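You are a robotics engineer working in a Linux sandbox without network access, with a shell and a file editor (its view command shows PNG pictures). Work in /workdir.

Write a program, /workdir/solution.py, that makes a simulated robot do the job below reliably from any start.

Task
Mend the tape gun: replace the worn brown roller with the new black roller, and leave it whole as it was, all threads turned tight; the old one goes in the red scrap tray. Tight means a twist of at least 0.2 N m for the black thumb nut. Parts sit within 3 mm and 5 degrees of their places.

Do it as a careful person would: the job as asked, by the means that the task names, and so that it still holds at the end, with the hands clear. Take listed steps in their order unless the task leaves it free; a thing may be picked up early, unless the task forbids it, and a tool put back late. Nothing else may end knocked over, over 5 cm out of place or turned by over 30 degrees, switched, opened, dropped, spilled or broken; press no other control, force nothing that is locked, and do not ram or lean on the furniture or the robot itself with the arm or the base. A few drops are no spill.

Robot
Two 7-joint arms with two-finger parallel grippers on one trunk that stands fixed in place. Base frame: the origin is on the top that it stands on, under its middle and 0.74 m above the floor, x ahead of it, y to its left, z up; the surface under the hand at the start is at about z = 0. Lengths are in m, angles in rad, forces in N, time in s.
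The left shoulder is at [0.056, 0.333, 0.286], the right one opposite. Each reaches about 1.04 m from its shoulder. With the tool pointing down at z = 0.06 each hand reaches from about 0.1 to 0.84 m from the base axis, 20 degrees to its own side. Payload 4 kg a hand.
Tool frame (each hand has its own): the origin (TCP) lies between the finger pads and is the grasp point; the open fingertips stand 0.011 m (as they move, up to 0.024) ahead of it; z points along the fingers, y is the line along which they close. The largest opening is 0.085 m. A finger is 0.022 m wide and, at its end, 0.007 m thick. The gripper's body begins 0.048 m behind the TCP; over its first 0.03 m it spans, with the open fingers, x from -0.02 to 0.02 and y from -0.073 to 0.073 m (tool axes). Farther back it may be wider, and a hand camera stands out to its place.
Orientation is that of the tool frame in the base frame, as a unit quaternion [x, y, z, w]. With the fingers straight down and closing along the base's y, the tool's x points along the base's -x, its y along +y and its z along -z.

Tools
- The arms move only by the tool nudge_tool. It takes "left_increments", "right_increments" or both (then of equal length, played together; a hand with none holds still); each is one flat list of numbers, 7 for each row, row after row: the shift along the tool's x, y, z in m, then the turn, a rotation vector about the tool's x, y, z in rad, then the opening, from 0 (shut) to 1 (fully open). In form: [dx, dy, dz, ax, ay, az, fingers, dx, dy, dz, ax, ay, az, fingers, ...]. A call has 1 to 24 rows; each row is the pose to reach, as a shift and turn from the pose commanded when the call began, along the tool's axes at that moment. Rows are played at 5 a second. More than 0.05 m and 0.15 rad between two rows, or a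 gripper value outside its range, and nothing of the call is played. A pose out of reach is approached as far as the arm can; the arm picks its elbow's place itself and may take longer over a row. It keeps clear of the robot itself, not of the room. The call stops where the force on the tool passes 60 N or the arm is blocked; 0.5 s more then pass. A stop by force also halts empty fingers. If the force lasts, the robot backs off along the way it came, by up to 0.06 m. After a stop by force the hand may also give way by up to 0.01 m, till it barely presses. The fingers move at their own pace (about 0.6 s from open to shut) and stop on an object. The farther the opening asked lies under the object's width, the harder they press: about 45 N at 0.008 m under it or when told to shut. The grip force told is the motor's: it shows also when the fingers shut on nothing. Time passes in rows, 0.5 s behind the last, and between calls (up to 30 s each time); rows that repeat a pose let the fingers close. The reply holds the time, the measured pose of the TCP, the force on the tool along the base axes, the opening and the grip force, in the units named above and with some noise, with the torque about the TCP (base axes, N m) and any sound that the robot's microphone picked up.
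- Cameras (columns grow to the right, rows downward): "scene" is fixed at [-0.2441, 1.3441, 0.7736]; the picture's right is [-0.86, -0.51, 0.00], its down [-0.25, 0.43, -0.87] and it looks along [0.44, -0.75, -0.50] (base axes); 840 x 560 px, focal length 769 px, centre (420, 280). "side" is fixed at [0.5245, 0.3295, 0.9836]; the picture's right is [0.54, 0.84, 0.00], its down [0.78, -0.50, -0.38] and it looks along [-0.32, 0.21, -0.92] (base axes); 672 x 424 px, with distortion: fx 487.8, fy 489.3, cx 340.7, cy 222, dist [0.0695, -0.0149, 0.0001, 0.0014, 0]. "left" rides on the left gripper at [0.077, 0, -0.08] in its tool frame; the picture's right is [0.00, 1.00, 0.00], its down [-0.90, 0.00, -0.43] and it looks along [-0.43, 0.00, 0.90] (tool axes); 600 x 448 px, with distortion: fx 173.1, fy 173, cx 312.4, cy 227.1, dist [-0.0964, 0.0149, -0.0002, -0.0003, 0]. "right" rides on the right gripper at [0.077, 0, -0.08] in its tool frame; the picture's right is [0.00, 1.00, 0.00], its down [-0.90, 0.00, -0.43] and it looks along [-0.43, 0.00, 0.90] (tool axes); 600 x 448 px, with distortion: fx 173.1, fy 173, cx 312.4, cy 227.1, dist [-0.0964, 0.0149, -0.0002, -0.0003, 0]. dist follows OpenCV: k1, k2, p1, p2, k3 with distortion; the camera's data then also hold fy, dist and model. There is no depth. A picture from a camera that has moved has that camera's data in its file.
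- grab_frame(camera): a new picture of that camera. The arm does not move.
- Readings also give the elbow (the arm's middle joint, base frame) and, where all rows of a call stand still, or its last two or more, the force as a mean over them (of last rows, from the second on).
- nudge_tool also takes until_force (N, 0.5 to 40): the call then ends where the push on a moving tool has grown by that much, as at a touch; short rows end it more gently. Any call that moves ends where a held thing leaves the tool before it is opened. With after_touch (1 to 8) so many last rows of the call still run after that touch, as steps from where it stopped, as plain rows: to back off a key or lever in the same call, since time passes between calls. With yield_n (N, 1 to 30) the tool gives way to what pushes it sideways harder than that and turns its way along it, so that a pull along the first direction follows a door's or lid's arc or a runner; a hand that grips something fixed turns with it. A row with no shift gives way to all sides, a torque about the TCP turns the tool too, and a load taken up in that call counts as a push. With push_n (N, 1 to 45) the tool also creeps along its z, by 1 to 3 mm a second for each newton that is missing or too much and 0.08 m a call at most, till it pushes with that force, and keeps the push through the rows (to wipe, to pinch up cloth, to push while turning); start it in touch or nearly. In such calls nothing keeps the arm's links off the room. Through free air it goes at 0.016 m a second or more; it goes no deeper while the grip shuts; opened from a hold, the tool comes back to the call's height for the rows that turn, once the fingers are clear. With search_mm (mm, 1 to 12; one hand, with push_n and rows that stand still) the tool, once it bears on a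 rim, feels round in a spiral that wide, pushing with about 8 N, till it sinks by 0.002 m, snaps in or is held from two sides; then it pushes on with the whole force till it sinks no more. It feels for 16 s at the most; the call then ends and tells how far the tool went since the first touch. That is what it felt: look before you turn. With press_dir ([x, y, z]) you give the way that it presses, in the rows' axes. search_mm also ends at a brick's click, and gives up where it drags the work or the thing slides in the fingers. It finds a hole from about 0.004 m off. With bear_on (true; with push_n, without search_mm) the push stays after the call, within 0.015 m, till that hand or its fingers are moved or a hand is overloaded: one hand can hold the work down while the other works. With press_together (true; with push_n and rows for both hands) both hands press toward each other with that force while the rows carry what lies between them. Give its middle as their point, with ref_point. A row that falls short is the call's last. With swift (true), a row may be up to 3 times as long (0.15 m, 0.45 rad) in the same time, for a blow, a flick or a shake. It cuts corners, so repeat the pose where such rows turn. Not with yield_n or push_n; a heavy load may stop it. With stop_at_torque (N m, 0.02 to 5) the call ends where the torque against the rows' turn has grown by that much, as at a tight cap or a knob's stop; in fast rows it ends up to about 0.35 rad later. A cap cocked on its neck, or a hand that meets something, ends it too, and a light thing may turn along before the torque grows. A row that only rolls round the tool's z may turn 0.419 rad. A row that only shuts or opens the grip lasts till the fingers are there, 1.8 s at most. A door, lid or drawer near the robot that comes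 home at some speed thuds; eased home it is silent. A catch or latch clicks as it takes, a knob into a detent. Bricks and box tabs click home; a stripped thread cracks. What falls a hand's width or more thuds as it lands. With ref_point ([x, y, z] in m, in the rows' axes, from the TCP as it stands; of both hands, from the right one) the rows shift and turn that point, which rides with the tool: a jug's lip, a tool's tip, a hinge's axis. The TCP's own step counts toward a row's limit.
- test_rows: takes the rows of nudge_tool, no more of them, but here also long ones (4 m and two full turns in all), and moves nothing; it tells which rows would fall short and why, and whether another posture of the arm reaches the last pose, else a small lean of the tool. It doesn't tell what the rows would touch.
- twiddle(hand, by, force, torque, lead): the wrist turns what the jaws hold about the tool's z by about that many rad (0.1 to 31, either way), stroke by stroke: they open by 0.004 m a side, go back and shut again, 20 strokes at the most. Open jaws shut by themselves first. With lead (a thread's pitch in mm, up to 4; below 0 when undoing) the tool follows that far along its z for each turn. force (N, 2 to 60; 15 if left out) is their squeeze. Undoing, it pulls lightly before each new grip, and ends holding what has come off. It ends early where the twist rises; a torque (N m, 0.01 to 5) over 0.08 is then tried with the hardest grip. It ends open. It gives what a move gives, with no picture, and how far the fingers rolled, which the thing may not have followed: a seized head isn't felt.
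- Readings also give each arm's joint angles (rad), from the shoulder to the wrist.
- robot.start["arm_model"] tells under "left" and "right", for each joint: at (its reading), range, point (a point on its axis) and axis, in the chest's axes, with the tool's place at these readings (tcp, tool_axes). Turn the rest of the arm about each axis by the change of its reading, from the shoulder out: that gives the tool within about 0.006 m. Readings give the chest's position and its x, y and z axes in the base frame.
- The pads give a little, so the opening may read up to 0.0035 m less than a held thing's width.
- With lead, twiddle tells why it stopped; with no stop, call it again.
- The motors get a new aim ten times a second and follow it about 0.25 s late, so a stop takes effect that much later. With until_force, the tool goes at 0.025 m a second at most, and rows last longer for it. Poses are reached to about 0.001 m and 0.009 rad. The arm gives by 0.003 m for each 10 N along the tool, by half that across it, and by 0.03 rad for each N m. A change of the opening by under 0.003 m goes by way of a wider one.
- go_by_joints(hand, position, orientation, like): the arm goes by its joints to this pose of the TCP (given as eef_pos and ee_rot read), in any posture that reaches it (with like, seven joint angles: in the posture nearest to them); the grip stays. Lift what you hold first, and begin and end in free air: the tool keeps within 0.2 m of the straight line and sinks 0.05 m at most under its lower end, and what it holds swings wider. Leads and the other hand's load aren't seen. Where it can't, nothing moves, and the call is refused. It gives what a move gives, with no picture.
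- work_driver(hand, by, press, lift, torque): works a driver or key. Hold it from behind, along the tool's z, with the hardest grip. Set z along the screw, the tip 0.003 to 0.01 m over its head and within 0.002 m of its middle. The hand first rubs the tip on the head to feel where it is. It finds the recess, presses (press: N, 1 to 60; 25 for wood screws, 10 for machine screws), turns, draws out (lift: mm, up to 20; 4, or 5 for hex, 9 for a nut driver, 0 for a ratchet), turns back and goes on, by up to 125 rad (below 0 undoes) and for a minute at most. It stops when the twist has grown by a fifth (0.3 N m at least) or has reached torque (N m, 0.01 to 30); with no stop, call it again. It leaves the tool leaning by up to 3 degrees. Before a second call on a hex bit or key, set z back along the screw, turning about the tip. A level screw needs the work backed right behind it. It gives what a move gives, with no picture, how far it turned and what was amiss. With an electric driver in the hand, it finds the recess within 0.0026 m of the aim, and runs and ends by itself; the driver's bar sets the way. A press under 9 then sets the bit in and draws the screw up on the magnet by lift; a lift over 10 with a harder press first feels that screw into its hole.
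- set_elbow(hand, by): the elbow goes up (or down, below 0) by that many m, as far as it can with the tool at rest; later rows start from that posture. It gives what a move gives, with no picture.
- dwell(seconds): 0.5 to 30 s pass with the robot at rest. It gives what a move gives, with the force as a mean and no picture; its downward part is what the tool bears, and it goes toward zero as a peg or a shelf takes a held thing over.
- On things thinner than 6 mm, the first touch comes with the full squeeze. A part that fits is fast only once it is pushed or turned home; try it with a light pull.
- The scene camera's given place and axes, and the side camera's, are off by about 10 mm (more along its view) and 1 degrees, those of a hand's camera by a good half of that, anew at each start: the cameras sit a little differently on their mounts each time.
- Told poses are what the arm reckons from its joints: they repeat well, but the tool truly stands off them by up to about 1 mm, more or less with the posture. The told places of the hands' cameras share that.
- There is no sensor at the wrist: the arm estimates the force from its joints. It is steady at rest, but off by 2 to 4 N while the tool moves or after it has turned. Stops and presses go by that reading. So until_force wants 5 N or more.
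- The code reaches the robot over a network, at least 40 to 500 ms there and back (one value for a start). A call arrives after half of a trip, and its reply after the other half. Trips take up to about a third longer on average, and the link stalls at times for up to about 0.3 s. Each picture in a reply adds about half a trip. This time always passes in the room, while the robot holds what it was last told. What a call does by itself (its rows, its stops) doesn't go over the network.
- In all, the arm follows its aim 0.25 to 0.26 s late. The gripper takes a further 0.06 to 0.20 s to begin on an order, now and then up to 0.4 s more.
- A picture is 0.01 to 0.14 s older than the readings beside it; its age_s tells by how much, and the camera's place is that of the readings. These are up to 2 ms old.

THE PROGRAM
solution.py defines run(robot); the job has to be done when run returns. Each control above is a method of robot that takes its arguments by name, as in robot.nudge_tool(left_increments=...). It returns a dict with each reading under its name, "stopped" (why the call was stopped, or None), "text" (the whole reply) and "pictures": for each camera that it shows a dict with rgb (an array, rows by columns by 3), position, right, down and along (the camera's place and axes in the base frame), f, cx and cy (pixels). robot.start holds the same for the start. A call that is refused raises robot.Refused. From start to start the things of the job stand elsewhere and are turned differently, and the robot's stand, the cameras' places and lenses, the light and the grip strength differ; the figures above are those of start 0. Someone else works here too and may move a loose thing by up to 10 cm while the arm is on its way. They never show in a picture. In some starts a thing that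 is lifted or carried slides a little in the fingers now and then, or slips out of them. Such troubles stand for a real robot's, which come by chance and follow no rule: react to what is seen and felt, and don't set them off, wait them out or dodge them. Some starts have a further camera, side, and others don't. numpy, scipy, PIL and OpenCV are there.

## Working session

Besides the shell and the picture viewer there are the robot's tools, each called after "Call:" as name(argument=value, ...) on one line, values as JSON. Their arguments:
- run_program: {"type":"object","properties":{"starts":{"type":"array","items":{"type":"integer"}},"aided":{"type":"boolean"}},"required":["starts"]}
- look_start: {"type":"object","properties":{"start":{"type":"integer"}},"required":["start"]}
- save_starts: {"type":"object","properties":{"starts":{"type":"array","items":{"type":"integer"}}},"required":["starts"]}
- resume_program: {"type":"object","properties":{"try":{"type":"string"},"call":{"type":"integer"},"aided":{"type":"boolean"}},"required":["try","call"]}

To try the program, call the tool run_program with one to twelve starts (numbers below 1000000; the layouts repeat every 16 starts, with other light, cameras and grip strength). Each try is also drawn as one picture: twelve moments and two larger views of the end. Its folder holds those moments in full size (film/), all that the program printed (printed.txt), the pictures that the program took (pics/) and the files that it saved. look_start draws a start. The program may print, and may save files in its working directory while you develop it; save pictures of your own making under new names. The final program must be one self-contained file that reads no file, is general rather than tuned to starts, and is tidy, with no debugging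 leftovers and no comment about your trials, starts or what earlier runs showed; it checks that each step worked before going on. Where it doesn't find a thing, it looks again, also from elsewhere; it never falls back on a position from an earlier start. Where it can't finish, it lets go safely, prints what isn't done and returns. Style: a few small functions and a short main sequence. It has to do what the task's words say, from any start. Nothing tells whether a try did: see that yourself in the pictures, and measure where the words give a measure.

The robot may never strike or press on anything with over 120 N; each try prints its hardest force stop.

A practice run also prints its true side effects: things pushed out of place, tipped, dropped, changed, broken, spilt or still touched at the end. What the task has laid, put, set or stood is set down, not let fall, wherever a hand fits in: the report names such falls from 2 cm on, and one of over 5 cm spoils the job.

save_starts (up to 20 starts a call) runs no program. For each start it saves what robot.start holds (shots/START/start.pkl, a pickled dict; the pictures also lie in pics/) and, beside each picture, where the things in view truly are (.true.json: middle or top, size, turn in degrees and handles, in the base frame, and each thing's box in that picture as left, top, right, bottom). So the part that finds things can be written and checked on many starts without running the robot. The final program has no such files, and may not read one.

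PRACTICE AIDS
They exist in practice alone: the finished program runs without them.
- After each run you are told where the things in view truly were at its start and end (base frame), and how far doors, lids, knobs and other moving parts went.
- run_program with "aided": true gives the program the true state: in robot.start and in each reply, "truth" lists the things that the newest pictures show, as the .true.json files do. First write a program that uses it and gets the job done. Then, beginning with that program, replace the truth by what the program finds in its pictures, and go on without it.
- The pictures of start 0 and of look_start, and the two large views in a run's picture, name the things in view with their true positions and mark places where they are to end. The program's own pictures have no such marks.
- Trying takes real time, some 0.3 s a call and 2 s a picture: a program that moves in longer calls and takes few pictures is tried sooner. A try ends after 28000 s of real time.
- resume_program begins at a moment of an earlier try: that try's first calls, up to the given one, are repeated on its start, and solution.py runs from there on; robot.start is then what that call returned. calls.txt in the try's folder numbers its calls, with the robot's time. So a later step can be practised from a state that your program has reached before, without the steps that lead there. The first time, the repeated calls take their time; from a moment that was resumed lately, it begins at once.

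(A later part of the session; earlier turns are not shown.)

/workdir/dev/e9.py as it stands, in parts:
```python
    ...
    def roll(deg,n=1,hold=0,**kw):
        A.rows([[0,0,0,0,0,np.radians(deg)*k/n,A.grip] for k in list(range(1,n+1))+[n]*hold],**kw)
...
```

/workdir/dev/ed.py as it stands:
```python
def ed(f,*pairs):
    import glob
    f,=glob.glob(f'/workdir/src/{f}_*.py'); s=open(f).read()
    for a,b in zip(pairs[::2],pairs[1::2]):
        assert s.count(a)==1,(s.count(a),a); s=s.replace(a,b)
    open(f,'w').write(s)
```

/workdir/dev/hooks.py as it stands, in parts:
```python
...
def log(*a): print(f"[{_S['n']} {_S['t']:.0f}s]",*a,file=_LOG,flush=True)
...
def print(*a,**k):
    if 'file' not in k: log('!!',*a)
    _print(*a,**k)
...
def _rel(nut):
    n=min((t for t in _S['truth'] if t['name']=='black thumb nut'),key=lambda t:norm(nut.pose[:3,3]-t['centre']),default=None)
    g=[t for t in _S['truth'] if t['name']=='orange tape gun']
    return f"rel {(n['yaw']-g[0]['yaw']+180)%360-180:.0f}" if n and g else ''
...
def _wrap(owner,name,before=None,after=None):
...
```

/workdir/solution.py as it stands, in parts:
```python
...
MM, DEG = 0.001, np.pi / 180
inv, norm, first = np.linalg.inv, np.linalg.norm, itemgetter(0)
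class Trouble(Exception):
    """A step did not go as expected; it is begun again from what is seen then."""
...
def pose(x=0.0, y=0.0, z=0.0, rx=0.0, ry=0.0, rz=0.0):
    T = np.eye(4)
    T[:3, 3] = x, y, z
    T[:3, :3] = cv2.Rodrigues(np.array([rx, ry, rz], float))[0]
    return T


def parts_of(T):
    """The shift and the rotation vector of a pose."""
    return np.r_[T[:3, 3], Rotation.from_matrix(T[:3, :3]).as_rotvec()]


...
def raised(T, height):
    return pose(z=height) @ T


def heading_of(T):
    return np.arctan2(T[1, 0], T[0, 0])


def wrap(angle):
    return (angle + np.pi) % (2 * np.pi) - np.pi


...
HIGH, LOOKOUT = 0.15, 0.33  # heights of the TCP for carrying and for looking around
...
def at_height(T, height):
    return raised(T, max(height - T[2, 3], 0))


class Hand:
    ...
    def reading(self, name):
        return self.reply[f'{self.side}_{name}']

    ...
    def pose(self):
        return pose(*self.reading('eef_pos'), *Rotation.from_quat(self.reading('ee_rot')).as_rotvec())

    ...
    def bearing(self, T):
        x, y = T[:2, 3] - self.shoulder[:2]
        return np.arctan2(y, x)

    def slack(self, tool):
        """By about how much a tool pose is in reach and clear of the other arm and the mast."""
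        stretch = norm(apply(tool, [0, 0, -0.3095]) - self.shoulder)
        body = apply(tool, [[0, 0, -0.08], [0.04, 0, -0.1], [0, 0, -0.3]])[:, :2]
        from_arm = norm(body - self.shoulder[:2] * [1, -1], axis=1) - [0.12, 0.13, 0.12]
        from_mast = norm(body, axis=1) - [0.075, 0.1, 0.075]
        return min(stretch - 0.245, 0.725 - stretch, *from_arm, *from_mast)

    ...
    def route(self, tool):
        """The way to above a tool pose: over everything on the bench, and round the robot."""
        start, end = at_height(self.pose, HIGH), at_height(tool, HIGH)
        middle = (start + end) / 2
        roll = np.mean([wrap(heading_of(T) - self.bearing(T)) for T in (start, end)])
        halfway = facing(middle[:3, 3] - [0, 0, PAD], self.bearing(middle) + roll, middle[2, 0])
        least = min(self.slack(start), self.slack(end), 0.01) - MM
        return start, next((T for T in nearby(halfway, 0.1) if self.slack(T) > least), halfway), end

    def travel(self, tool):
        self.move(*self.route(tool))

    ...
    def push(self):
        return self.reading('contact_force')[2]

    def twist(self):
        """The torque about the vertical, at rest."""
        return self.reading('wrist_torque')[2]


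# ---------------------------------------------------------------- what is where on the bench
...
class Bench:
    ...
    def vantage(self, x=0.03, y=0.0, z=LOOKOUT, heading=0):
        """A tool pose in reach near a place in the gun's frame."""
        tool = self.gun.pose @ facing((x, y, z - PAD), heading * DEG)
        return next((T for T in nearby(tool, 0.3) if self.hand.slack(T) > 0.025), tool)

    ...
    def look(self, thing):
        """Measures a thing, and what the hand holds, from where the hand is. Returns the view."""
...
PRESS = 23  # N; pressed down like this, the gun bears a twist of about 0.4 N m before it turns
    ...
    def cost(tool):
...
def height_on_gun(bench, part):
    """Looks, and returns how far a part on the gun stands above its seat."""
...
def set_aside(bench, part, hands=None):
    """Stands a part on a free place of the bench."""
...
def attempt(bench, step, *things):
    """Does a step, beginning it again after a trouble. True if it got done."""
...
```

```bash
cd /workdir; cat src/f_job.py; cat dev/hooks.py dev/build.sh dev/lg.sh
```

```text
# ---------------------------------------------------------------- choosing how to hold things

LEANS = np.array([0, 12, -12, 24, -24, 45, -45]) * DEG
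PRESS = 23  # N; pressed down like this, the gun bears a twist of about 0.4 N m before it turns
GIVE = 0.35 * MM  # the least that the arm gives for each newton
PITCH = MM
STROKE = 90 * DEG  # the cover's rib leaves the fingers little more room than this round a nut


def easiest(bench, hand, tools, part=None):
    """Those of the tool poses that the hand should manage, the easiest and clearest first."""
    def cost(tool):
        total = abs(wrap(heading_of(tool) - 0.8 * hand.bearing(tool)))
        if part:
            corners = np.array([prism.corners for prism in gripper(tool, part.width + 12 * MM).shape[:4]])
            points = apply(tool, (corners[:, :, None] + corners[:, None]).reshape(-1, 3) / 2)
            total += sum(other.contains(points, 4 * MM).sum() for other in bench.others(part)) / 4
        if bench.headroom is not None:
            total += 2 * (at_cells(bench.headroom, apply(tool, [[0.09, 0, -0.08]]))[0] < 0.02)
        return total

    fair = [T for T in tools if T[2, 2] < -0.65 and abs(T[2, 1]) < 0.15 and hand.slack(T) > 0
            and hand.slack(at_height(T, HIGH)) > -8 * MM]
    return sorted(fair, key=cost)


def turned(part, T):
    """The poses in which the part would stand just as well as at T."""
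    return [T @ pose(rz=k * 2 * np.pi / part.symmetry) for k in range(part.symmetry)]


def grips(bench, hand, part, goal):
    """Tool poses in the part's frame with which the hand can take it and bring it to the goal."""
    count = max(part.symmetry, 2)
    for lean in LEANS[:5 if part.pose[2, 2] > 0.9 else 7]:
        tools = [part.pose @ facing(part.grip, part.turn + k * 2 * np.pi / count, lean) for k in range(count)]
        for tool in easiest(bench, hand, tools, part)[:4]:
            grip = inv(part.pose) @ tool
            if goal is None or easiest(bench, hand, [T @ grip for T in turned(part, goal)]):
                yield grip


def hand_for(bench, part, goal):
    """The hand that can bring the part to the goal, by choice the one at work; None if neither can."""
    hands = sorted(bench.hands, key=lambda hand: hand is not bench.hand)
    return next((hand for hand in hands if next(grips(bench, hand, part, goal), None) is not None), None)


def across(hand, gun_pose):
    """The heading in the gun's frame, along the cover's rib, that suits this hand."""
    return np.copysign(90 * DEG, wrap(hand.bearing(gun_pose) - heading_of(gun_pose)))


def work_slack(bench, hand, T):
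    """By how much the hand could do all the work on a gun that stands at T."""
    grips = [(nut, swing) for nut in bench.nuts for swing in (-STROKE / 2, STROKE / 2)] + [(bench.old, 0)]
    tools = [T @ part.seat @ facing(part.grip, across(hand, T) + swing) for part, swing in grips]
    return min(min(hand.slack(tool), hand.slack(at_height(tool, HIGH))) for tool in tools)


def free_spot(bench, part, hands):
    """A pose on the bare bench, near the gun, where these hands can set the part down and take it."""
    room, corners = bench.room(), part.corners()
    middle = (corners.min(0) + corners.max(0))[:2] / 2
    needed = max(norm(corners[:, :2] - middle, axis=1).max() + 0.015, 0.055)
    spots = BENCH[::4, ::4][((room > needed) & (bench.headroom > 0.1))[::4, ::4]]
    for spot in sorted(spots, key=lambda spot: norm(spot - bench.gun.pose[:3, 3])):
        tools = [(hand, facing(spot + [0, 0, z], heading_of(bench.gun.pose) + heading))
                 for hand in hands for heading in (0, across(hand, bench.gun.pose)) for z in (0.01, HIGH)]
        if min(hand.slack(tool) for hand, tool in tools) > 0.02:
            return pose(*spot, rz=heading_of(bench.gun.pose)) @ pose(*-middle)
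    raise Trouble(f'there is no free place for the {part.name}')


# ---------------------------------------------------------------- handling

def reach_for(bench, thing, grip, width):
    """Closes in on a grip given in the thing's frame, looking on the way, and ends with the fingers round it."""
    hand = bench.hand
    hand.opening = width + 11 * MM
    hand.travel(thing.pose @ grip)
    for height in (30 * MM, 18 * MM):
        bench.look(thing)
        hand.move(raised(thing.pose @ grip, height), step=0.02)
    if not hand.move(thing.pose @ grip, step=4 * MM, until_force=8):
        if hand.pose[2, 3] > (thing.pose @ grip)[2, 3] + 3 * MM:
            raise Trouble(f'the fingers met something at the {thing.name}')


def take(bench, part, goal):
    """Picks the part up, with a hand and a grip that can bring it to the goal."""
    if bench.hand.part is part:
        return
    hand = hand_for(bench, part, goal)
    if hand is None:
        raise Trouble(f'the {part.name} is out of reach')
    if hand is not bench.hand:
        bench.use(hand)
    grip = next((g for g in grips(bench, hand, part, goal) if hand.can_reach(part.pose @ g)), None)
    if grip is None:
        raise Trouble(f'the {part.name} is out of reach')
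    if part.mounted is None:
        reach_for(bench, part, grip, part.width)
    else:
        reach_for(bench, bench.gun, part.mounted @ grip, part.width)
    hand.fingers(part.width - 9 * MM)
    if abs(hand.reading('width') - part.width) > 3 * MM:
        raise Trouble(f'the fingers did not close on the {part.name}')
    x, _, z, _, lean, _ = parts_of(inv(hand.pose) @ part.pose @ grip)
    hand.part, hand.hold = part, pose(x, 0, z, 0, lean, 0) @ inv(grip)
    if part.mounted is not None:
        draw_off(bench, part)
    hand.move(at_height(hand.pose, HIGH), step=0.02)


def draw_off(bench, part):
    """Draws the held part straight up off its pins, and sees that the gun stays behind."""
    hand, start = bench.hand, bench.hand.pose
    seat, part.mounted = part.mounted, None
    hand.move(raised(start, 7 * MM), step=2 * MM)
    share, T = fit([hand.view()], bench.gun, bench.gun.pose, bench.others(bench.gun),
                   [3 * MM] * 3 + [2 * DEG] * 3)
    if share > SEEN and (T @ seat)[2, 3] > seat[2, 3] + 4 * MM:
        hand.move(start, step=2 * MM, until_force=8)
        hand.let_go()
        part.mounted = seat
        raise Trouble(f'the {part.name} is still fast on the gun')
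    hand.move(raised(start, part.rise + 4 * MM), step=5 * MM)


def carry(bench, goal):
    """Carries the held part to above the goal. Returns the turn about its z that it is to have there."""
    hand = bench.hand
    tools = easiest(bench, hand, [T @ inv(hand.hold) for T in turned(hand.part, goal)], hand.part)
    tool = next((T for T in tools[:8] if hand.can_reach(T)), None)
    if tool is None:
        raise Trouble(f'the {hand.part.name} cannot be brought to its place in this grip')
    hand.travel(tool)
    return inv(goal) @ tool @ hand.hold


def set_down(bench, goal):
    """Lowers the held part till it stands at the goal, lets go, and sees that it stands there."""
    hand, part = bench.hand, bench.hand.part
    tool = goal @ inv(hand.hold)
    hand.move(raised(tool, 50 * MM), step=0.02)
    hand.move(raised(tool, 6 * MM), step=5 * MM, until_force=10)
    hand.move(raised(tool, -5 * MM), step=MM, until_force=5)
    if part.pose[2, 3] > goal[2, 3] + 12 * MM:
        raise Trouble(f'the {part.name} met something on its way down')
    hand.let_go()
    part.pose = goal
    hand.move(raised(hand.pose, 60 * MM), step=0.015)
    bench.look(part)


def feed(bench, seat):
    """Brings the held part over its pins and starts it on them; seat is in the gun's frame."""
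    hand, part = bench.hand, bench.hand.part

    def tool(height):
        return raised(bench.gun.pose @ seat, part.rise + height) @ inv(hand.hold)

    for height in (5 * MM, 2.5 * MM):
        bench.look(bench.gun)
        hand.move(tool(height), step=5 * MM, until_force=10)
    hand.move(tool(0.5 * MM), until_force=10)
    hand.move(tool(-5 * MM), step=MM, until_force=5)
    if hand.pose[2, 3] > tool(-3 * MM)[2, 3]:
        hand.play([(np.eye(4), hand.opening)] * 2, push_n=8, search_mm=3,
                  press_dir=(-hand.pose[2, :3]).tolist())
    return hand.pose[2, 3] < tool(-3 * MM)[2, 3]


def slide_home(bench, seat):
    """Guides the held part down its pins. True if it got to its seat, or to the start of its thread."""
    hand, part = bench.hand, bench.hand.part
    for force in (6, 10, 15):
        if not part.thread:
            bench.look(bench.gun)
        home = raised(bench.gun.pose @ seat, part.thread) @ inv(hand.hold)
        down = raised(hand.pose, home[2, 3] - hand.pose[2, 3] - 1.5 * MM)
        hand.move(down, step=2.5 * MM, until_force=force)
        if hand.pose[2, 3] < home[2, 3] + 2 * MM:
            return True
    return False


def height_on_gun(bench, part):
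    """Looks, and returns how far a part on the gun stands above its seat."""
    view = bench.look(bench.gun)
    share, T = fit([view], part, part.pose, bench.others(part), (0.2 * MM, 0.2 * MM, 5 * MM, 0, 0, 0))
    if share < SEEN:
        raise Trouble(f'the {part.name} does not show in its place')
    return T[2, 3] - part.seat[2, 3]


def nut_grip(bench, nut, height, way):
    """The tool pose in the gun's frame at which a stroke begins; way is 1 to tighten, -1 to undo."""
    heading = across(bench.hand, bench.gun.pose) + way * STROKE / 2
    return raised(nut.seat, np.clip(height, 0, nut.thread)) @ facing(nut.grip, heading)


def begin_stroke(bench, nut, height, way):
    hand = bench.hand
    hand.opening = nut.width + 7 * MM
    tool = bench.gun.pose @ nut_grip(bench, nut, height, way)
    if norm((tool - hand.anchor)[:2, 3]) < 4 * MM:  # the fingers centre the nut; following it would walk the gun
        tool[:2, 3] = hand.anchor[:2, 3]
    hand.anchor = tool
    hand.move(tool)


def spin(bench, nut, way, goal):
    """Runs a nut along the free part of its thread, two strokes at a time, to a height above its seat."""
    hand = bench.hand
    rolls = [pose(z=(1 + 2 * way) * k * 0.03 * MM, rz=way * k * STROKE / 4) for k in range(5)]
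    stroke = [(roll, nut.width - 3 * MM) for roll in rolls] + [(roll, nut.width + 7 * MM) for roll in rolls[::-1]]
    while way * (nut.height - goal) > 0:
        begin_stroke(bench, nut, nut.height, way)
        nut.mounted = raised(nut.mounted, -way * PITCH * STROKE / np.pi)
        hand.play(stroke * 2)
        if hand.reply['stopped']:
            raise Trouble('the hand was stopped while it turned a thumb nut')
        log('  SPIN', round(nut.height / MM, 2), round(height_on_gun(bench, nut) / MM, 2))


def wrench(bench, nut, way):
    """Turns a nut through one stroke in small steps while pressing the gun onto the bench.
    True if the gun, held like that, turns along with the nut."""
    hand, gun, step = bench.hand, bench.gun, way * STROKE / 10
    begin_stroke(bench, nut, 3.3 * MM, way)
    hand.fingers(0)
    depth, heading, follows = 0, heading_of(gun.pose), False
    for turn in [0] * 3 + [step] * 10:
        sink = min((PRESS - hand.push()) * GIVE, 25 * MM - depth)
        depth, before = depth + sink, hand.pose
        hand.play([(pose(z=sink * share, rz=turn * share), 0) for share in (0.5, 1)])
        if turn:
            view, along = hand.view(), pose(*before[:2, 3], rz=-turn) @ pose(*-before[:2, 3]) @ gun.pose
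            share, T = max((track([view], bench.whole_gun(), T, []) for T in (gun.pose, along)), key=first)
            bench.note(gun, T)
            follows = way * wrap(heading - heading_of(T)) > 4 * DEG
            log('  PRESS', hand.pose[2, 3], hand.push(), hand.twist(), f'{share:.2f} {wrap(heading - heading_of(T)) / DEG:.1f}', _rel(nut))
            if follows or share < SEEN or hand.pose[2, 3] < hand.anchor[2, 3] - 3.5 * MM:
                break
    held = hand.push() > 0.7 * PRESS and hand.pose[2, 3] > hand.anchor[2, 3] - 5 * MM
    hand.play([(pose(z=-depth * share), 0) for share in (0.4, 0.8, 0.8, 0.8)]
              + [(pose(z=-depth * share), nut.width + 7 * MM) for share in (0.8, 1)])
    bench.look(gun)
    return follows and held


def slide_gun(bench, goal):
    """Slides the gun over the bench by its handle."""
    hand, gun = bench.hand, bench.gun
    grip = facing((0.070, -0.086, 0.022), across(hand, gun.pose) + 12 * DEG)
    reach_for(bench, gun, grip, 0.034)
    hand.fingers(0.02)
    hand.move(goal @ inv(gun.pose) @ hand.pose, step=5 * MM, until_force=20)
    hand.let_go()
    hand.move(at_height(hand.pose, HIGH))
    bench.note(gun, goal)
    bench.look(gun)


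# ---------------------------------------------------------------- the steps of the job

def get_ready(bench):
    """Finds the gun, brings the better hand over it, and slides it into easy reach if need be."""
    gun = bench.gun
    if bench.hand is None:
        views = [View(bench.robot.grab_frame(camera=camera)['pictures'][camera])
                 for camera in bench.robot.start['pictures'] if camera in ('scene', 'side')]
        views += [hand.view() for hand in bench.hands]
        found = [c for view in views for c in candidates(view, bench.whole_gun(), [])]
        if not found:
            raise Trouble('the tape gun is nowhere to be seen')
        _, T = max(found, key=first)
        bench.note(gun, T)
        nearer_first = sorted(bench.hands, key=lambda hand: norm(hand.shoulder - T[:3, 3]))
        bench.use(max(nearer_first, key=lambda hand: min(work_slack(bench, hand, T), 0.01)))
    if bench.place is None:
        bench.place = gun.pose
    if work_slack(bench, bench.hand, gun.pose) < -2 * MM and bench.hand.part is None:
        room, outline = bench.room(bench.whole_gun()), bench.whole_gun().corners()
        outline = np.r_[outline, *np.linspace(outline[:8], np.roll(outline[:8], 1, 0), 8)]
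        for T in nearby(pose(*gun.pose[:2, 3], rz=heading_of(bench.place)), 0.15):
            way = np.concatenate(np.linspace(apply(gun.pose, outline), apply(T, outline), 6))
            if at_cells(room, way).min() > 5 * MM and work_slack(bench, bench.hand, T) > 8 * MM:
                return slide_gun(bench, T)


def unscrew(bench, nut):
    """Loosens a nut, runs it up its thread and a turn beyond, and sets it aside."""
    if nut.mounted is not None:
        reach_for(bench, bench.gun, nut_grip(bench, nut, nut.height, -1), nut.width)
        if nut.height == 0 and wrench(bench, nut, -1):
            raise Trouble('a thumb nut does not come loose')
        spin(bench, nut, -1, nut.thread + 0.6 * MM)
        nut.mounted = raised(nut.seat, min(height_on_gun(bench, nut), nut.thread))
        if nut.height < nut.thread - 1.5 * MM:
            raise Trouble('a thumb nut has not followed the fingers')
        nut.mounted = raised(nut.seat, nut.thread)
    set_aside(bench, nut)


def set_aside(bench, part, hands=None):
    """Stands a part on a free place of the bench."""
    if part.pose is None:
        bench.find(part)
    goal = free_spot(bench, part, hands or [bench.hand])
    take(bench, part, goal)
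    goal = goal @ carry(bench, goal)
    bench.look_in_hand(bench.hand.view())
    set_down(bench, goal)


def fetch(bench, part, goal):
    """Takes a part for the goal; first stands it up, or hands it over by way of the bench, if need be."""
    if part.pose is None:
        bench.find(part)
    if bench.hand.part is not part:
        if part.pose[2, 2] < 0.9:
            set_aside(bench, part, [hand_for(bench, part, None) or bench.hand])
        if hand_for(bench, part, goal) is None:
            set_aside(bench, part, bench.hands)
    take(bench, part, goal)


def scrap(bench, part):
    """Stands a part in the middle of the red tray."""
    tray, floor = bench.tray, pose(z=4 * MM)
    if tray.pose is None:
        bench.find(tray)
    fetch(bench, part, tray.pose @ floor)
    turn = carry(bench, tray.pose @ floor)
    bench.look(tray)
    set_down(bench, tray.pose @ floor @ turn)


def put_on(bench, part):
    """Puts a part over its pins and down onto its seat; a nut, onto the start of its thread."""
    if part.mounted is None:
        fetch(bench, part, bench.gun.pose @ part.seat)
        seat = part.seat @ carry(bench, bench.gun.pose @ part.seat)
        if not (feed(bench, seat) and slide_home(bench, seat)):
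            bench.hand.move(at_height(bench.hand.pose, HIGH), step=5 * MM)
            set_aside(bench, part)
            raise Trouble(f'the {part.name} does not go onto its pins')
        bench.hand.let_go()
        part.mounted = raised(part.seat, part.thread)
        bench.hand.move(at_height(bench.hand.pose, 0.115), step=0.01)
        if height_on_gun(bench, part) > part.thread + 2.5 * MM:
            raise Trouble(f'the {part.name} does not sit in its place')


def screw_on(bench, nut):
    """Puts a nut on its stud and runs it down to just short of the cover."""
    put_on(bench, nut)
    reach_for(bench, bench.gun, nut_grip(bench, nut, nut.height, 1), nut.width)
    spin(bench, nut, 1, MM)
    height = height_on_gun(bench, nut)
    if height > 3.5 * MM:
        nut.mounted = raised(nut.seat, height - 1.5 * MM)
        raise Trouble('a thumb nut has not taken its thread')


def tighten(bench, nut):
    reach_for(bench, bench.gun, nut_grip(bench, nut, 3.3 * MM, 1), nut.width)
    if not any(wrench(bench, nut, 1) for _ in range(10)):
        raise Trouble('a thumb nut does not get tight')
    nut.mounted = nut.seat


def put_back(bench):
    """Slides the gun back to its place, if the work has shifted it."""
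    shift = parts_of(inv(bench.place) @ bench.gun.pose)
    if norm(shift[:3]) > 15 * MM or abs(shift[5]) > 10 * DEG:
        slide_gun(bench, bench.place)


def back_off(bench):
    """Lets go of anything that is not being carried, and rises clear."""
    hand = bench.hand
    if hand:
        if hand.part is None and hand.reading('gripper_force') > 2:
            hand.let_go()
        hand.move(at_height(hand.pose, HIGH), step=0.01)


def withdraw(bench):
    bench.hand.travel(bench.vantage())


def attempt(bench, step, *things):
    """Does a step, beginning it again after a trouble. True if it got done."""
    for _ in range(6):
        try:
            back_off(bench)
            if step not in (put_back, withdraw):
                get_ready(bench)
            step(bench, *things)
            return True
        except (Trouble, bench.robot.Refused) as trouble:
            print(f'{step.__name__}: {trouble}')
    return False


def run(robot):
    bench = Bench(robot)
    steps = [(unscrew, nut) for nut in bench.nuts]
    steps += [(set_aside, bench.cover), (set_aside, bench.guard), (scrap, bench.old)]
    steps += [(put_on, part) for part in (bench.new, bench.guard, bench.cover)]
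    steps += [(step, nut) for step in (screw_on, tighten) for nut in bench.nuts]
    steps += [(put_back,)]
    while steps and attempt(bench, *steps[0]):
        steps.pop(0)
    if steps:
        print('Not done:', len(steps))
    if bench.hand:
        attempt(bench, withdraw)



# ======== dev hooks
import time as _t, traceback as _tb, pickle as _pk
_T0=_t.time(); _LOG=open('log.txt','w'); _S=dict(t=0,n=0,truth=[],b=None,pic=0)
def log(*a): print(f"[{_S['n']} {_S['t']:.0f}s]",*a,file=_LOG,flush=True)
_print=print
def print(*a,**k):
    if 'file' not in k: log('!!',*a)
    _print(*a,**k)
_OFF={'tape gun':('orange tape gun',(56.1,-29.1,36)),'thumb nut':('black thumb nut',(0,0,6.5)),'side cover':('orange side cover',(-11,0,8)),'blue guard':('blue guard',(-16.1,6.5,25.2)),'worn roller':('worn brown roller',(0,0,23)),'new roller':('new black roller',(0,0,23)),'red scrap tray':('red scrap tray',(0,0,11))}
def _f(v,d=1): return '('+' '.join(f'{x:.{d}f}' for x in np.ravel(v))+')'
def _err(th,T=None):
    T=th.pose if T is None else T
    if T is None: return 'None'
    n,o=_OFF[th.name]; c=apply(T,np.array(o)*MM); ts=[t for t in _S['truth'] if t['name']==n and 'centre' in t]
    s=f"{_f(T[:3,3]/MM)} {heading_of(T)/DEG:.1f}d tilt {np.degrees(np.arccos(min(1,T[2,2]))):.1f}"
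    if ts:
        t=min(ts,key=lambda t:norm(c-t['centre'])); s+=f" err {_f((c-t['centre'])/MM)} true {t['yaw']:.0f}d {t['tilt']}"
    return s
def _rel(nut):
    n=min((t for t in _S['truth'] if t['name']=='black thumb nut'),key=lambda t:norm(nut.pose[:3,3]-t['centre']),default=None)
    g=[t for t in _S['truth'] if t['name']=='orange tape gun']
    return f"rel {(n['yaw']-g[0]['yaw']+180)%360-180:.0f}" if n and g else ''
class _Robot:
    def __init__(s,r): s.r=r; s.start=r.start; s.Refused=r.Refused; _S['truth']=r.start.get('truth',[])
    def __getattr__(s,name):
        def f(**k):
            r=getattr(s.r,name)(**k); _S['n']+=1; _S['t']=r.get('t',_S['t'])
            if r.get('truth'):
                for t in r['truth']:
                    old=[norm(np.subtract(o['centre'],t['centre'])) for o in _S['truth'] if o['name']==t['name'] and 'centre' in o and 'centre' in t]
                    h=_S['b'] and _S['b'].hand; held=h and h.part and _OFF[h.part.name][0]==t['name']
                    if old and min(old)>0.005 and not held: log('   MOVED',t['name'],t['centre'],t['yaw'],t['tilt'],f'by {min(old)*1000:.0f}')
                _S['truth']=r['truth']
            if name=='grab_frame': _S['pic']+=1
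            if name=='test_rows' and 'short' in r['text']: log('   test',r['text'][:130])
            if name=='nudge_tool':
                side='left' if 'left_increments' in k else 'right'; o={a:b for a,b in k.items() if 'incr' not in a and a!='press_dir'}
                extra=[l[:170] for l in r['text'].split('\n') if not l.startswith(('left_','right_','left joints','right joints','chest','t:')) and 'as much as was asked' not in l and ('stops so far' not in l or l!=_S.get('so'))]
                _S['so']=([l for l in r['text'].split('\n') if 'stops so far' in l]+[0])[0]
                if r['stopped'] or extra or 'push_n' in k: log('   call',o,_f(np.array(r[side+'_eef_pos'])/MM),'F',r[side+'_contact_force'],'T',r[side+'_wrist_torque'][2],'w',r[side+'_width'],r[side+'_gripper_force'],'STOP' if r['stopped'] else '',extra or '')
            return r
        return f
def _wrap(owner,name,before=None,after=None):
    g=owner[name] if isinstance(owner,dict) else getattr(owner,name)
    def f(*a,**k):
        if before: before(*a,**k)
        r=g(*a,**k)
        if after: after(r,*a,**k)
        return r
    f.__name__=name
    owner.__setitem__(name,f) if isinstance(owner,dict) else setattr(owner,name,f)
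_FITS=[]
def _afterfit(r,views,th,T,others,spread=FLAT,*a,**k):
    log(f"  p{_S['pic']} fit",th.name,''.join(c for c,s in zip('xyzabc',spread) if s),f'{r[0]:.2f}',_err(th,r[1]),'mount '+_f(parts_of(views[0].mount)/([MM]*3+[DEG]*3),2) if 'mount_spread' in k else '')
    v=views[-1]; _FITS.append(dict(pic=_S['pic'],name=th.name,share=r[0],T=r[1],T0=T,spread=spread,told=v.told,mount=v.mount.copy(),others=[(o.name,o.pose) for o in others],truth=_S['truth'],width=_S['b'].hand.reading('width'),tool=_S['b'].hand.pose,calib='mount_spread' in k))
_wrap(globals(),'fit',after=_afterfit)
_wrap(globals(),'attempt',before=lambda b,s,*t:(_S.update(b=b),log('STEP',s.__name__,*[x.name for x in t],f'rt {_t.time()-_T0:.0f}')),after=lambda *a:_pk.dump(_FITS,open('fits.pkl','wb')))
_wrap(Bench,'use',before=lambda b,h:log(' USE',h.side,_err(b.gun)))
for _n in ('take','feed','slide_home','carry'):
    _wrap(globals(),_n,after=lambda r,b,*a,n=_n:log(' ',n.upper(),r if isinstance(r,(bool,np.bool_)) else '',_err(b.hand.part),'tool',_f(b.hand.pose[:3,3]/MM),f"h {heading_of(b.hand.pose)/DEG:.0f} lean {np.degrees(np.arcsin(b.hand.pose[2,0])):.0f} w {b.hand.reading('width')} g {b.hand.reading('gripper_force')}"))
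_wrap(globals(),'slide_gun',before=lambda b,g:log(' SLIDE',_f((g-b.gun.pose)[:2,3]/MM)))
_wrap(globals(),'wrench',after=lambda r,b,n,*a:log('  WRENCH',a,r,_err(n)))
_run=run
def run(robot):
    try: _run(_Robot(robot)); log('END',f'rt {_t.time()-_T0:.0f}')
    except BaseException: log(_tb.format_exc()); _pk.dump(_FITS,open('fits.pkl','wb')); raise
cd /workdir; if [ "$1" = final ]; then cat src/*.py > solution.py; else cat src/*.py dev/hooks.py $@ > solution.py; fi; python -c "exec(open('/workdir/solution.py').read().replace(\"open('log.txt','w')\",'None'))" && wc -l solution.py
# usage: lg.sh run_start from to  : compact log
n=$(printf %03d ${1%_*}); sed -n "/$2/,/$3/p" runs/${n}_start${1#*_}/log.txt | grep -v "fit tape gun xyc [01].[09]\|MOVED \(new\|blue\|orange side\|black\|worn\).*by [0-9]$" | sed -E 's/\([-0-9. ]*\) (-?[0-9.]+d)/\1/; s/tilt 0.0 //; s/ +/ /g' | cut -c1-${W:-170}
```

```bash
cd /workdir; for d in runs/01[4-8]_start*; do echo $d $(stat -c '%w' $d | cut -c12-19) $(stat -c '%y' $d/log.txt 2>/dev/null| cut -c12-19) $(tail -1 $d/log.txt | cut -c1-60); done; grep -h "fit .* xyz " runs/018_start*/log.txt | grep -v "thumb nut" | cut -c1-150
```

```text
runs/014_start11 01:46:34 01:57:31 [184 314s] END rt 655
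runs/014_start14 01:46:56 01:58:52 [172 363s] END rt 714
runs/014_start3 01:46:33 01:56:44 [159 289s] END rt 610
runs/014_start5 01:46:56 01:56:36 [169 286s] END rt 578
runs/014_start6 01:46:35 01:55:17 [159 260s] END rt 521
runs/014_start7 01:46:35 01:57:46 [169 345s] END rt 670
runs/015_start0 02:04:54 02:28:49 [339 585s] END rt 1434
runs/015_start12 02:05:34 02:32:00 [363 633s] END rt 1585
runs/015_start2 02:04:54 02:22:20 [207 396s] END rt 1045
runs/015_start4 02:04:55 02:12:30 [98 164s] END rt 454
runs/015_start6 02:04:53 02:12:27 [97 166s] END rt 453
runs/015_start8 02:05:34 02:29:43 [347 584s] END rt 1447
runs/016_start6 02:34:35 02:38:58 [28 115s] open (356.1 258.2 87.2) h -12.9 F [0.2, -0.8, -1.2
runs/017_start0 02:40:32 03:01:26 [376 632s] END rt 1253
runs/017_start12 02:40:31 02:56:18
runs/017_start2 02:41:02 02:51:39 [159 269s] END rt 635
runs/017_start4 02:40:31 02:51:36 [161 264s] END rt 664
runs/017_start6 02:41:05 03:01:29 [345 561s] END rt 1222
runs/017_start8 02:40:28 02:47:09 [102 154s] END rt 400
runs/018_start0 03:03:52 03:38:45 [625 1124s] END rt 2092
runs/018_start2 03:03:53 03:50:12 [672 1319s] END rt 2778
runs/018_start4 03:03:54 03:24:06 [415 734s] END rt 1211
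runs/018_start8 03:03:53 03:34:48 [564 1005s] END rt 1854
[327 602s]   p97 fit new roller xyz 1.00 (214.9 520.4 5.1) 9.7d tilt 0.0 err (-0.1 1.4 1.1) true 1d 0 
[352 635s]   p104 fit blue guard xyz 0.87 (238.7 526.8 3.5) 9.7d tilt 0.0 err (-1.2 0.5 -0.3) true 10d 0 
[375 662s]   p110 fit side cover xyz 0.93 (239.5 528.1 55.6) 9.5d tilt 0.0 err (0.7 0.3 0.6) true 10d 1 
[310 602s]   p92 fit new roller xyz 1.00 (108.5 102.5 3.7) 6.1d tilt 0.0 err (-0.5 -0.5 -0.3) true 158d 0 
[334 636s]   p98 fit blue guard xyz 0.87 (134.1 106.4 3.2) 6.4d tilt 0.0 err (-1.6 -0.9 -0.6) true 7d 0 
[357 666s]   p104 fit side cover xyz 0.96 (134.1 107.4 55.7) 6.1d tilt 0.0 err (0.1 -0.8 0.7) true 6d 1 
[320 567s]   p95 fit new roller xyz 1.00 (198.4 305.1 4.2) 4.7d tilt 0.0 err (-0.6 -0.9 0.2) true 106d 0 
[348 602s]   p103 fit blue guard xyz 0.87 (222.4 310.2 5.1) 5.1d tilt 0.0 err (-2.2 -0.7 1.3) true 5d 0 
[375 630s]   p111 fit side cover xyz 0.98 (222.9 310.2 55.7) 4.8d tilt 0.0 err (-2.1 -0.7 0.7) true 5d 1 
```

```bash
cd /workdir; cp -r src src_bak_021; cat dev/ed.py; cat > /tmp/e.py <<'EOF'
exec(open('dev/ed.py').read())
ed('f',
"""        log('  SPIN', round(nut.height / MM, 2), round(height_on_gun(bench, nut) / MM, 2))
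""", """        bench.look(bench.gun)
""",
"""            log('  PRESS', hand.pose[2, 3], hand.push(), hand.twist(), f'{share:.2f} {wrap(heading - heading_of(T)) / DEG:.1f}', _rel(nut))
""", "",
"""    def cost(tool):
        total = abs(wrap(heading_of(tool) - 0.8 * hand.bearing(tool)))
""", """    def cost(tool):
        total = abs(wrap(heading_of(tool) - 0.8 * hand.bearing(tool)))
""",
"""    fair = [T for T in tools if T[2, 2] < -0.65 and abs(T[2, 1]) < 0.15 and hand.slack(T) > 0
            and hand.slack(at_height(T, HIGH)) > -8 * MM]
""", """    fair = [T for T in tools if T[2, 2] < -0.65 and abs(T[2, 1]) < 0.15 and abs(hand.roll(T)) < 160 * DEG
            and hand.slack(T) > 0 and hand.slack(at_height(T, HIGH)) > -8 * MM]
""",
"""        if height_on_gun(bench, part) > part.thread + 2.5 * MM:
            raise Trouble(f'the {part.name} does not sit in its place')
""", """    height = height_on_gun(bench, part)
    if height > part.thread + 3 * MM:
        part.mounted = raised(part.seat, height)
        set_aside(bench, part)
        raise Trouble(f'the {part.name} did not sit in its place')
""",
"""def withdraw(bench):
    bench.hand.travel(bench.vantage())
""", """def withdraw(bench):
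    \"\"\"Sets down whatever the hand still holds, and lifts the hand well clear of the work.\"\"\"
    if bench.hand.part:
        set_aside(bench, bench.hand.part)
    bench.hand.travel(bench.vantage())
""",
"""    steps += [(step, nut) for step in (screw_on, tighten) for nut in bench.nuts]
    steps += [(put_back,)]
    while steps and attempt(bench, *steps[0]):
        steps.pop(0)
    if steps:
        print('Not done:', len(steps))
    if bench.hand:
        attempt(bench, withdraw)
""", """    steps += [(screw_on, nut) for nut in bench.nuts]
    finish = [(tighten, nut) for nut in bench.nuts] + [(put_back, bench.gun)]
    while steps and attempt(bench, *steps[0]):
        steps.pop(0)
    left = steps + finish if steps else [step for step in finish if not attempt(bench, *step)]
    if bench.hand:
        attempt(bench, withdraw)
    for step, thing in left:
        print(f'Not done: {step.__name__} the {thing.name}'.replace('_', ' '))
""",
"""def put_back(bench):
    \"\"\"Slides the gun back to its place, if the work has shifted it.\"\"\"
    shift = parts_of(inv(bench.place) @ bench.gun.pose)
""", """def put_back(bench, gun):
    \"\"\"Slides the gun back to its place, if the work has shifted it.\"\"\"
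    shift = parts_of(inv(bench.place) @ gun.pose)
""")
ed('d',
"""    def slack(self, tool):""", """    def roll(self, tool):
        \"\"\"About how far the wrist is rolled from the middle of its range.\"\"\"
        return wrap(heading_of(tool) - self.bearing(tool))

    def slack(self, tool):""",
"""        roll = np.mean([wrap(heading_of(T) - self.bearing(T)) for T in (start, end)])
""", """        roll = (self.roll(start) + self.roll(end)) / 2
""",
"""
    def twist(self):
        \"\"\"The torque about the vertical, at rest.\"\"\"
        return self.reading('wrist_torque')[2]
""", "")
s=open('dev/hooks.py').read()
s=s.replace("_run=run\n","""def _afterplay(r,h,steps,**k):
    if len(steps)==2 and steps[0][1]==0: log('  PRESS',f"{h.pose[2,3]/MM:.1f}",h.push(),h.reading('wrist_torque')[2],*[_rel(n) for n in _S['b'].nuts if n.pose is not None and norm((n.pose-h.pose)[:2,3])<0.02])
_wrap(Hand,'play',after=_afterplay)
_run=run
""",1)
open('dev/hooks.py','w').write(s)
EOF
python /tmp/e.py; sh dev/build.sh; python -m pyflakes solution.py 2>&1 | head
```

```text
def ed(f,*pairs):
    import glob
    f,=glob.glob(f'/workdir/src/{f}_*.py'); s=open(f).read()
    for a,b in zip(pairs[::2],pairs[1::2]):
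        assert s.count(a)==1,(s.count(a),a); s=s.replace(a,b)
    open(f,'w').write(s)
1162 solution.py
python3.13: No module named pyflakes
```

```bash
cd /workdir; sed -n '/^def put_on/,/^def tighten/p' solution.py; sed -n '/^def spin/,/^def slide_gun/p' solution.py | tail -32
```

```text
def put_on(bench, part):
    """Puts a part over its pins and down onto its seat; a nut, onto the start of its thread."""
    if part.mounted is None:
        fetch(bench, part, bench.gun.pose @ part.seat)
        seat = part.seat @ carry(bench, bench.gun.pose @ part.seat)
        if not (feed(bench, seat) and slide_home(bench, seat)):
            bench.hand.move(at_height(bench.hand.pose, HIGH), step=5 * MM)
            set_aside(bench, part)
            raise Trouble(f'the {part.name} does not go onto its pins')
        bench.hand.let_go()
        part.mounted = raised(part.seat, part.thread)
        bench.hand.move(at_height(bench.hand.pose, 0.115), step=0.01)
    height = height_on_gun(bench, part)
    if height > part.thread + 3 * MM:
        part.mounted = raised(part.seat, height)
        set_aside(bench, part)
        raise Trouble(f'the {part.name} did not sit in its place')


def screw_on(bench, nut):
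    """Puts a nut on its stud and runs it down to just short of the cover."""
    put_on(bench, nut)
    reach_for(bench, bench.gun, nut_grip(bench, nut, nut.height, 1), nut.width)
    spin(bench, nut, 1, MM)
    height = height_on_gun(bench, nut)
    if height > 3.5 * MM:
        nut.mounted = raised(nut.seat, height - 1.5 * MM)
        raise Trouble('a thumb nut has not taken its thread')


def tighten(bench, nut):
        hand.play(stroke * 2)
        if hand.reply['stopped']:
            raise Trouble('the hand was stopped while it turned a thumb nut')
        bench.look(bench.gun)


def wrench(bench, nut, way):
    """Turns a nut through one stroke in small steps while pressing the gun onto the bench.
    True if the gun, held like that, turns along with the nut."""
    hand, gun, step = bench.hand, bench.gun, way * STROKE / 10
    begin_stroke(bench, nut, 3.3 * MM, way)
    hand.fingers(0)
    depth, heading, follows = 0, heading_of(gun.pose), False
    for turn in [0] * 3 + [step] * 10:
        sink = min((PRESS - hand.push()) * GIVE, 25 * MM - depth)
        depth, before = depth + sink, hand.pose
        hand.play([(pose(z=sink * share, rz=turn * share), 0) for share in (0.5, 1)])
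        if turn:
            view, along = hand.view(), pose(*before[:2, 3], rz=-turn) @ pose(*-before[:2, 3]) @ gun.pose
            share, T = max((track([view], bench.whole_gun(), T, []) for T in (gun.pose, along)), key=first)
            bench.note(gun, T)
            follows = way * wrap(heading - heading_of(T)) > 4 * DEG
            if follows or share < SEEN or hand.pose[2, 3] < hand.anchor[2, 3] - 3.5 * MM:
                break
    held = hand.push() > 0.7 * PRESS and hand.pose[2, 3] > hand.anchor[2, 3] - 5 * MM
    hand.play([(pose(z=-depth * share), 0) for share in (0.4, 0.8, 0.8, 0.8)]
              + [(pose(z=-depth * share), nut.width + 7 * MM) for share in (0.8, 1)])
    bench.look(gun)
    return follows and held


def slide_gun(bench, goal):
```

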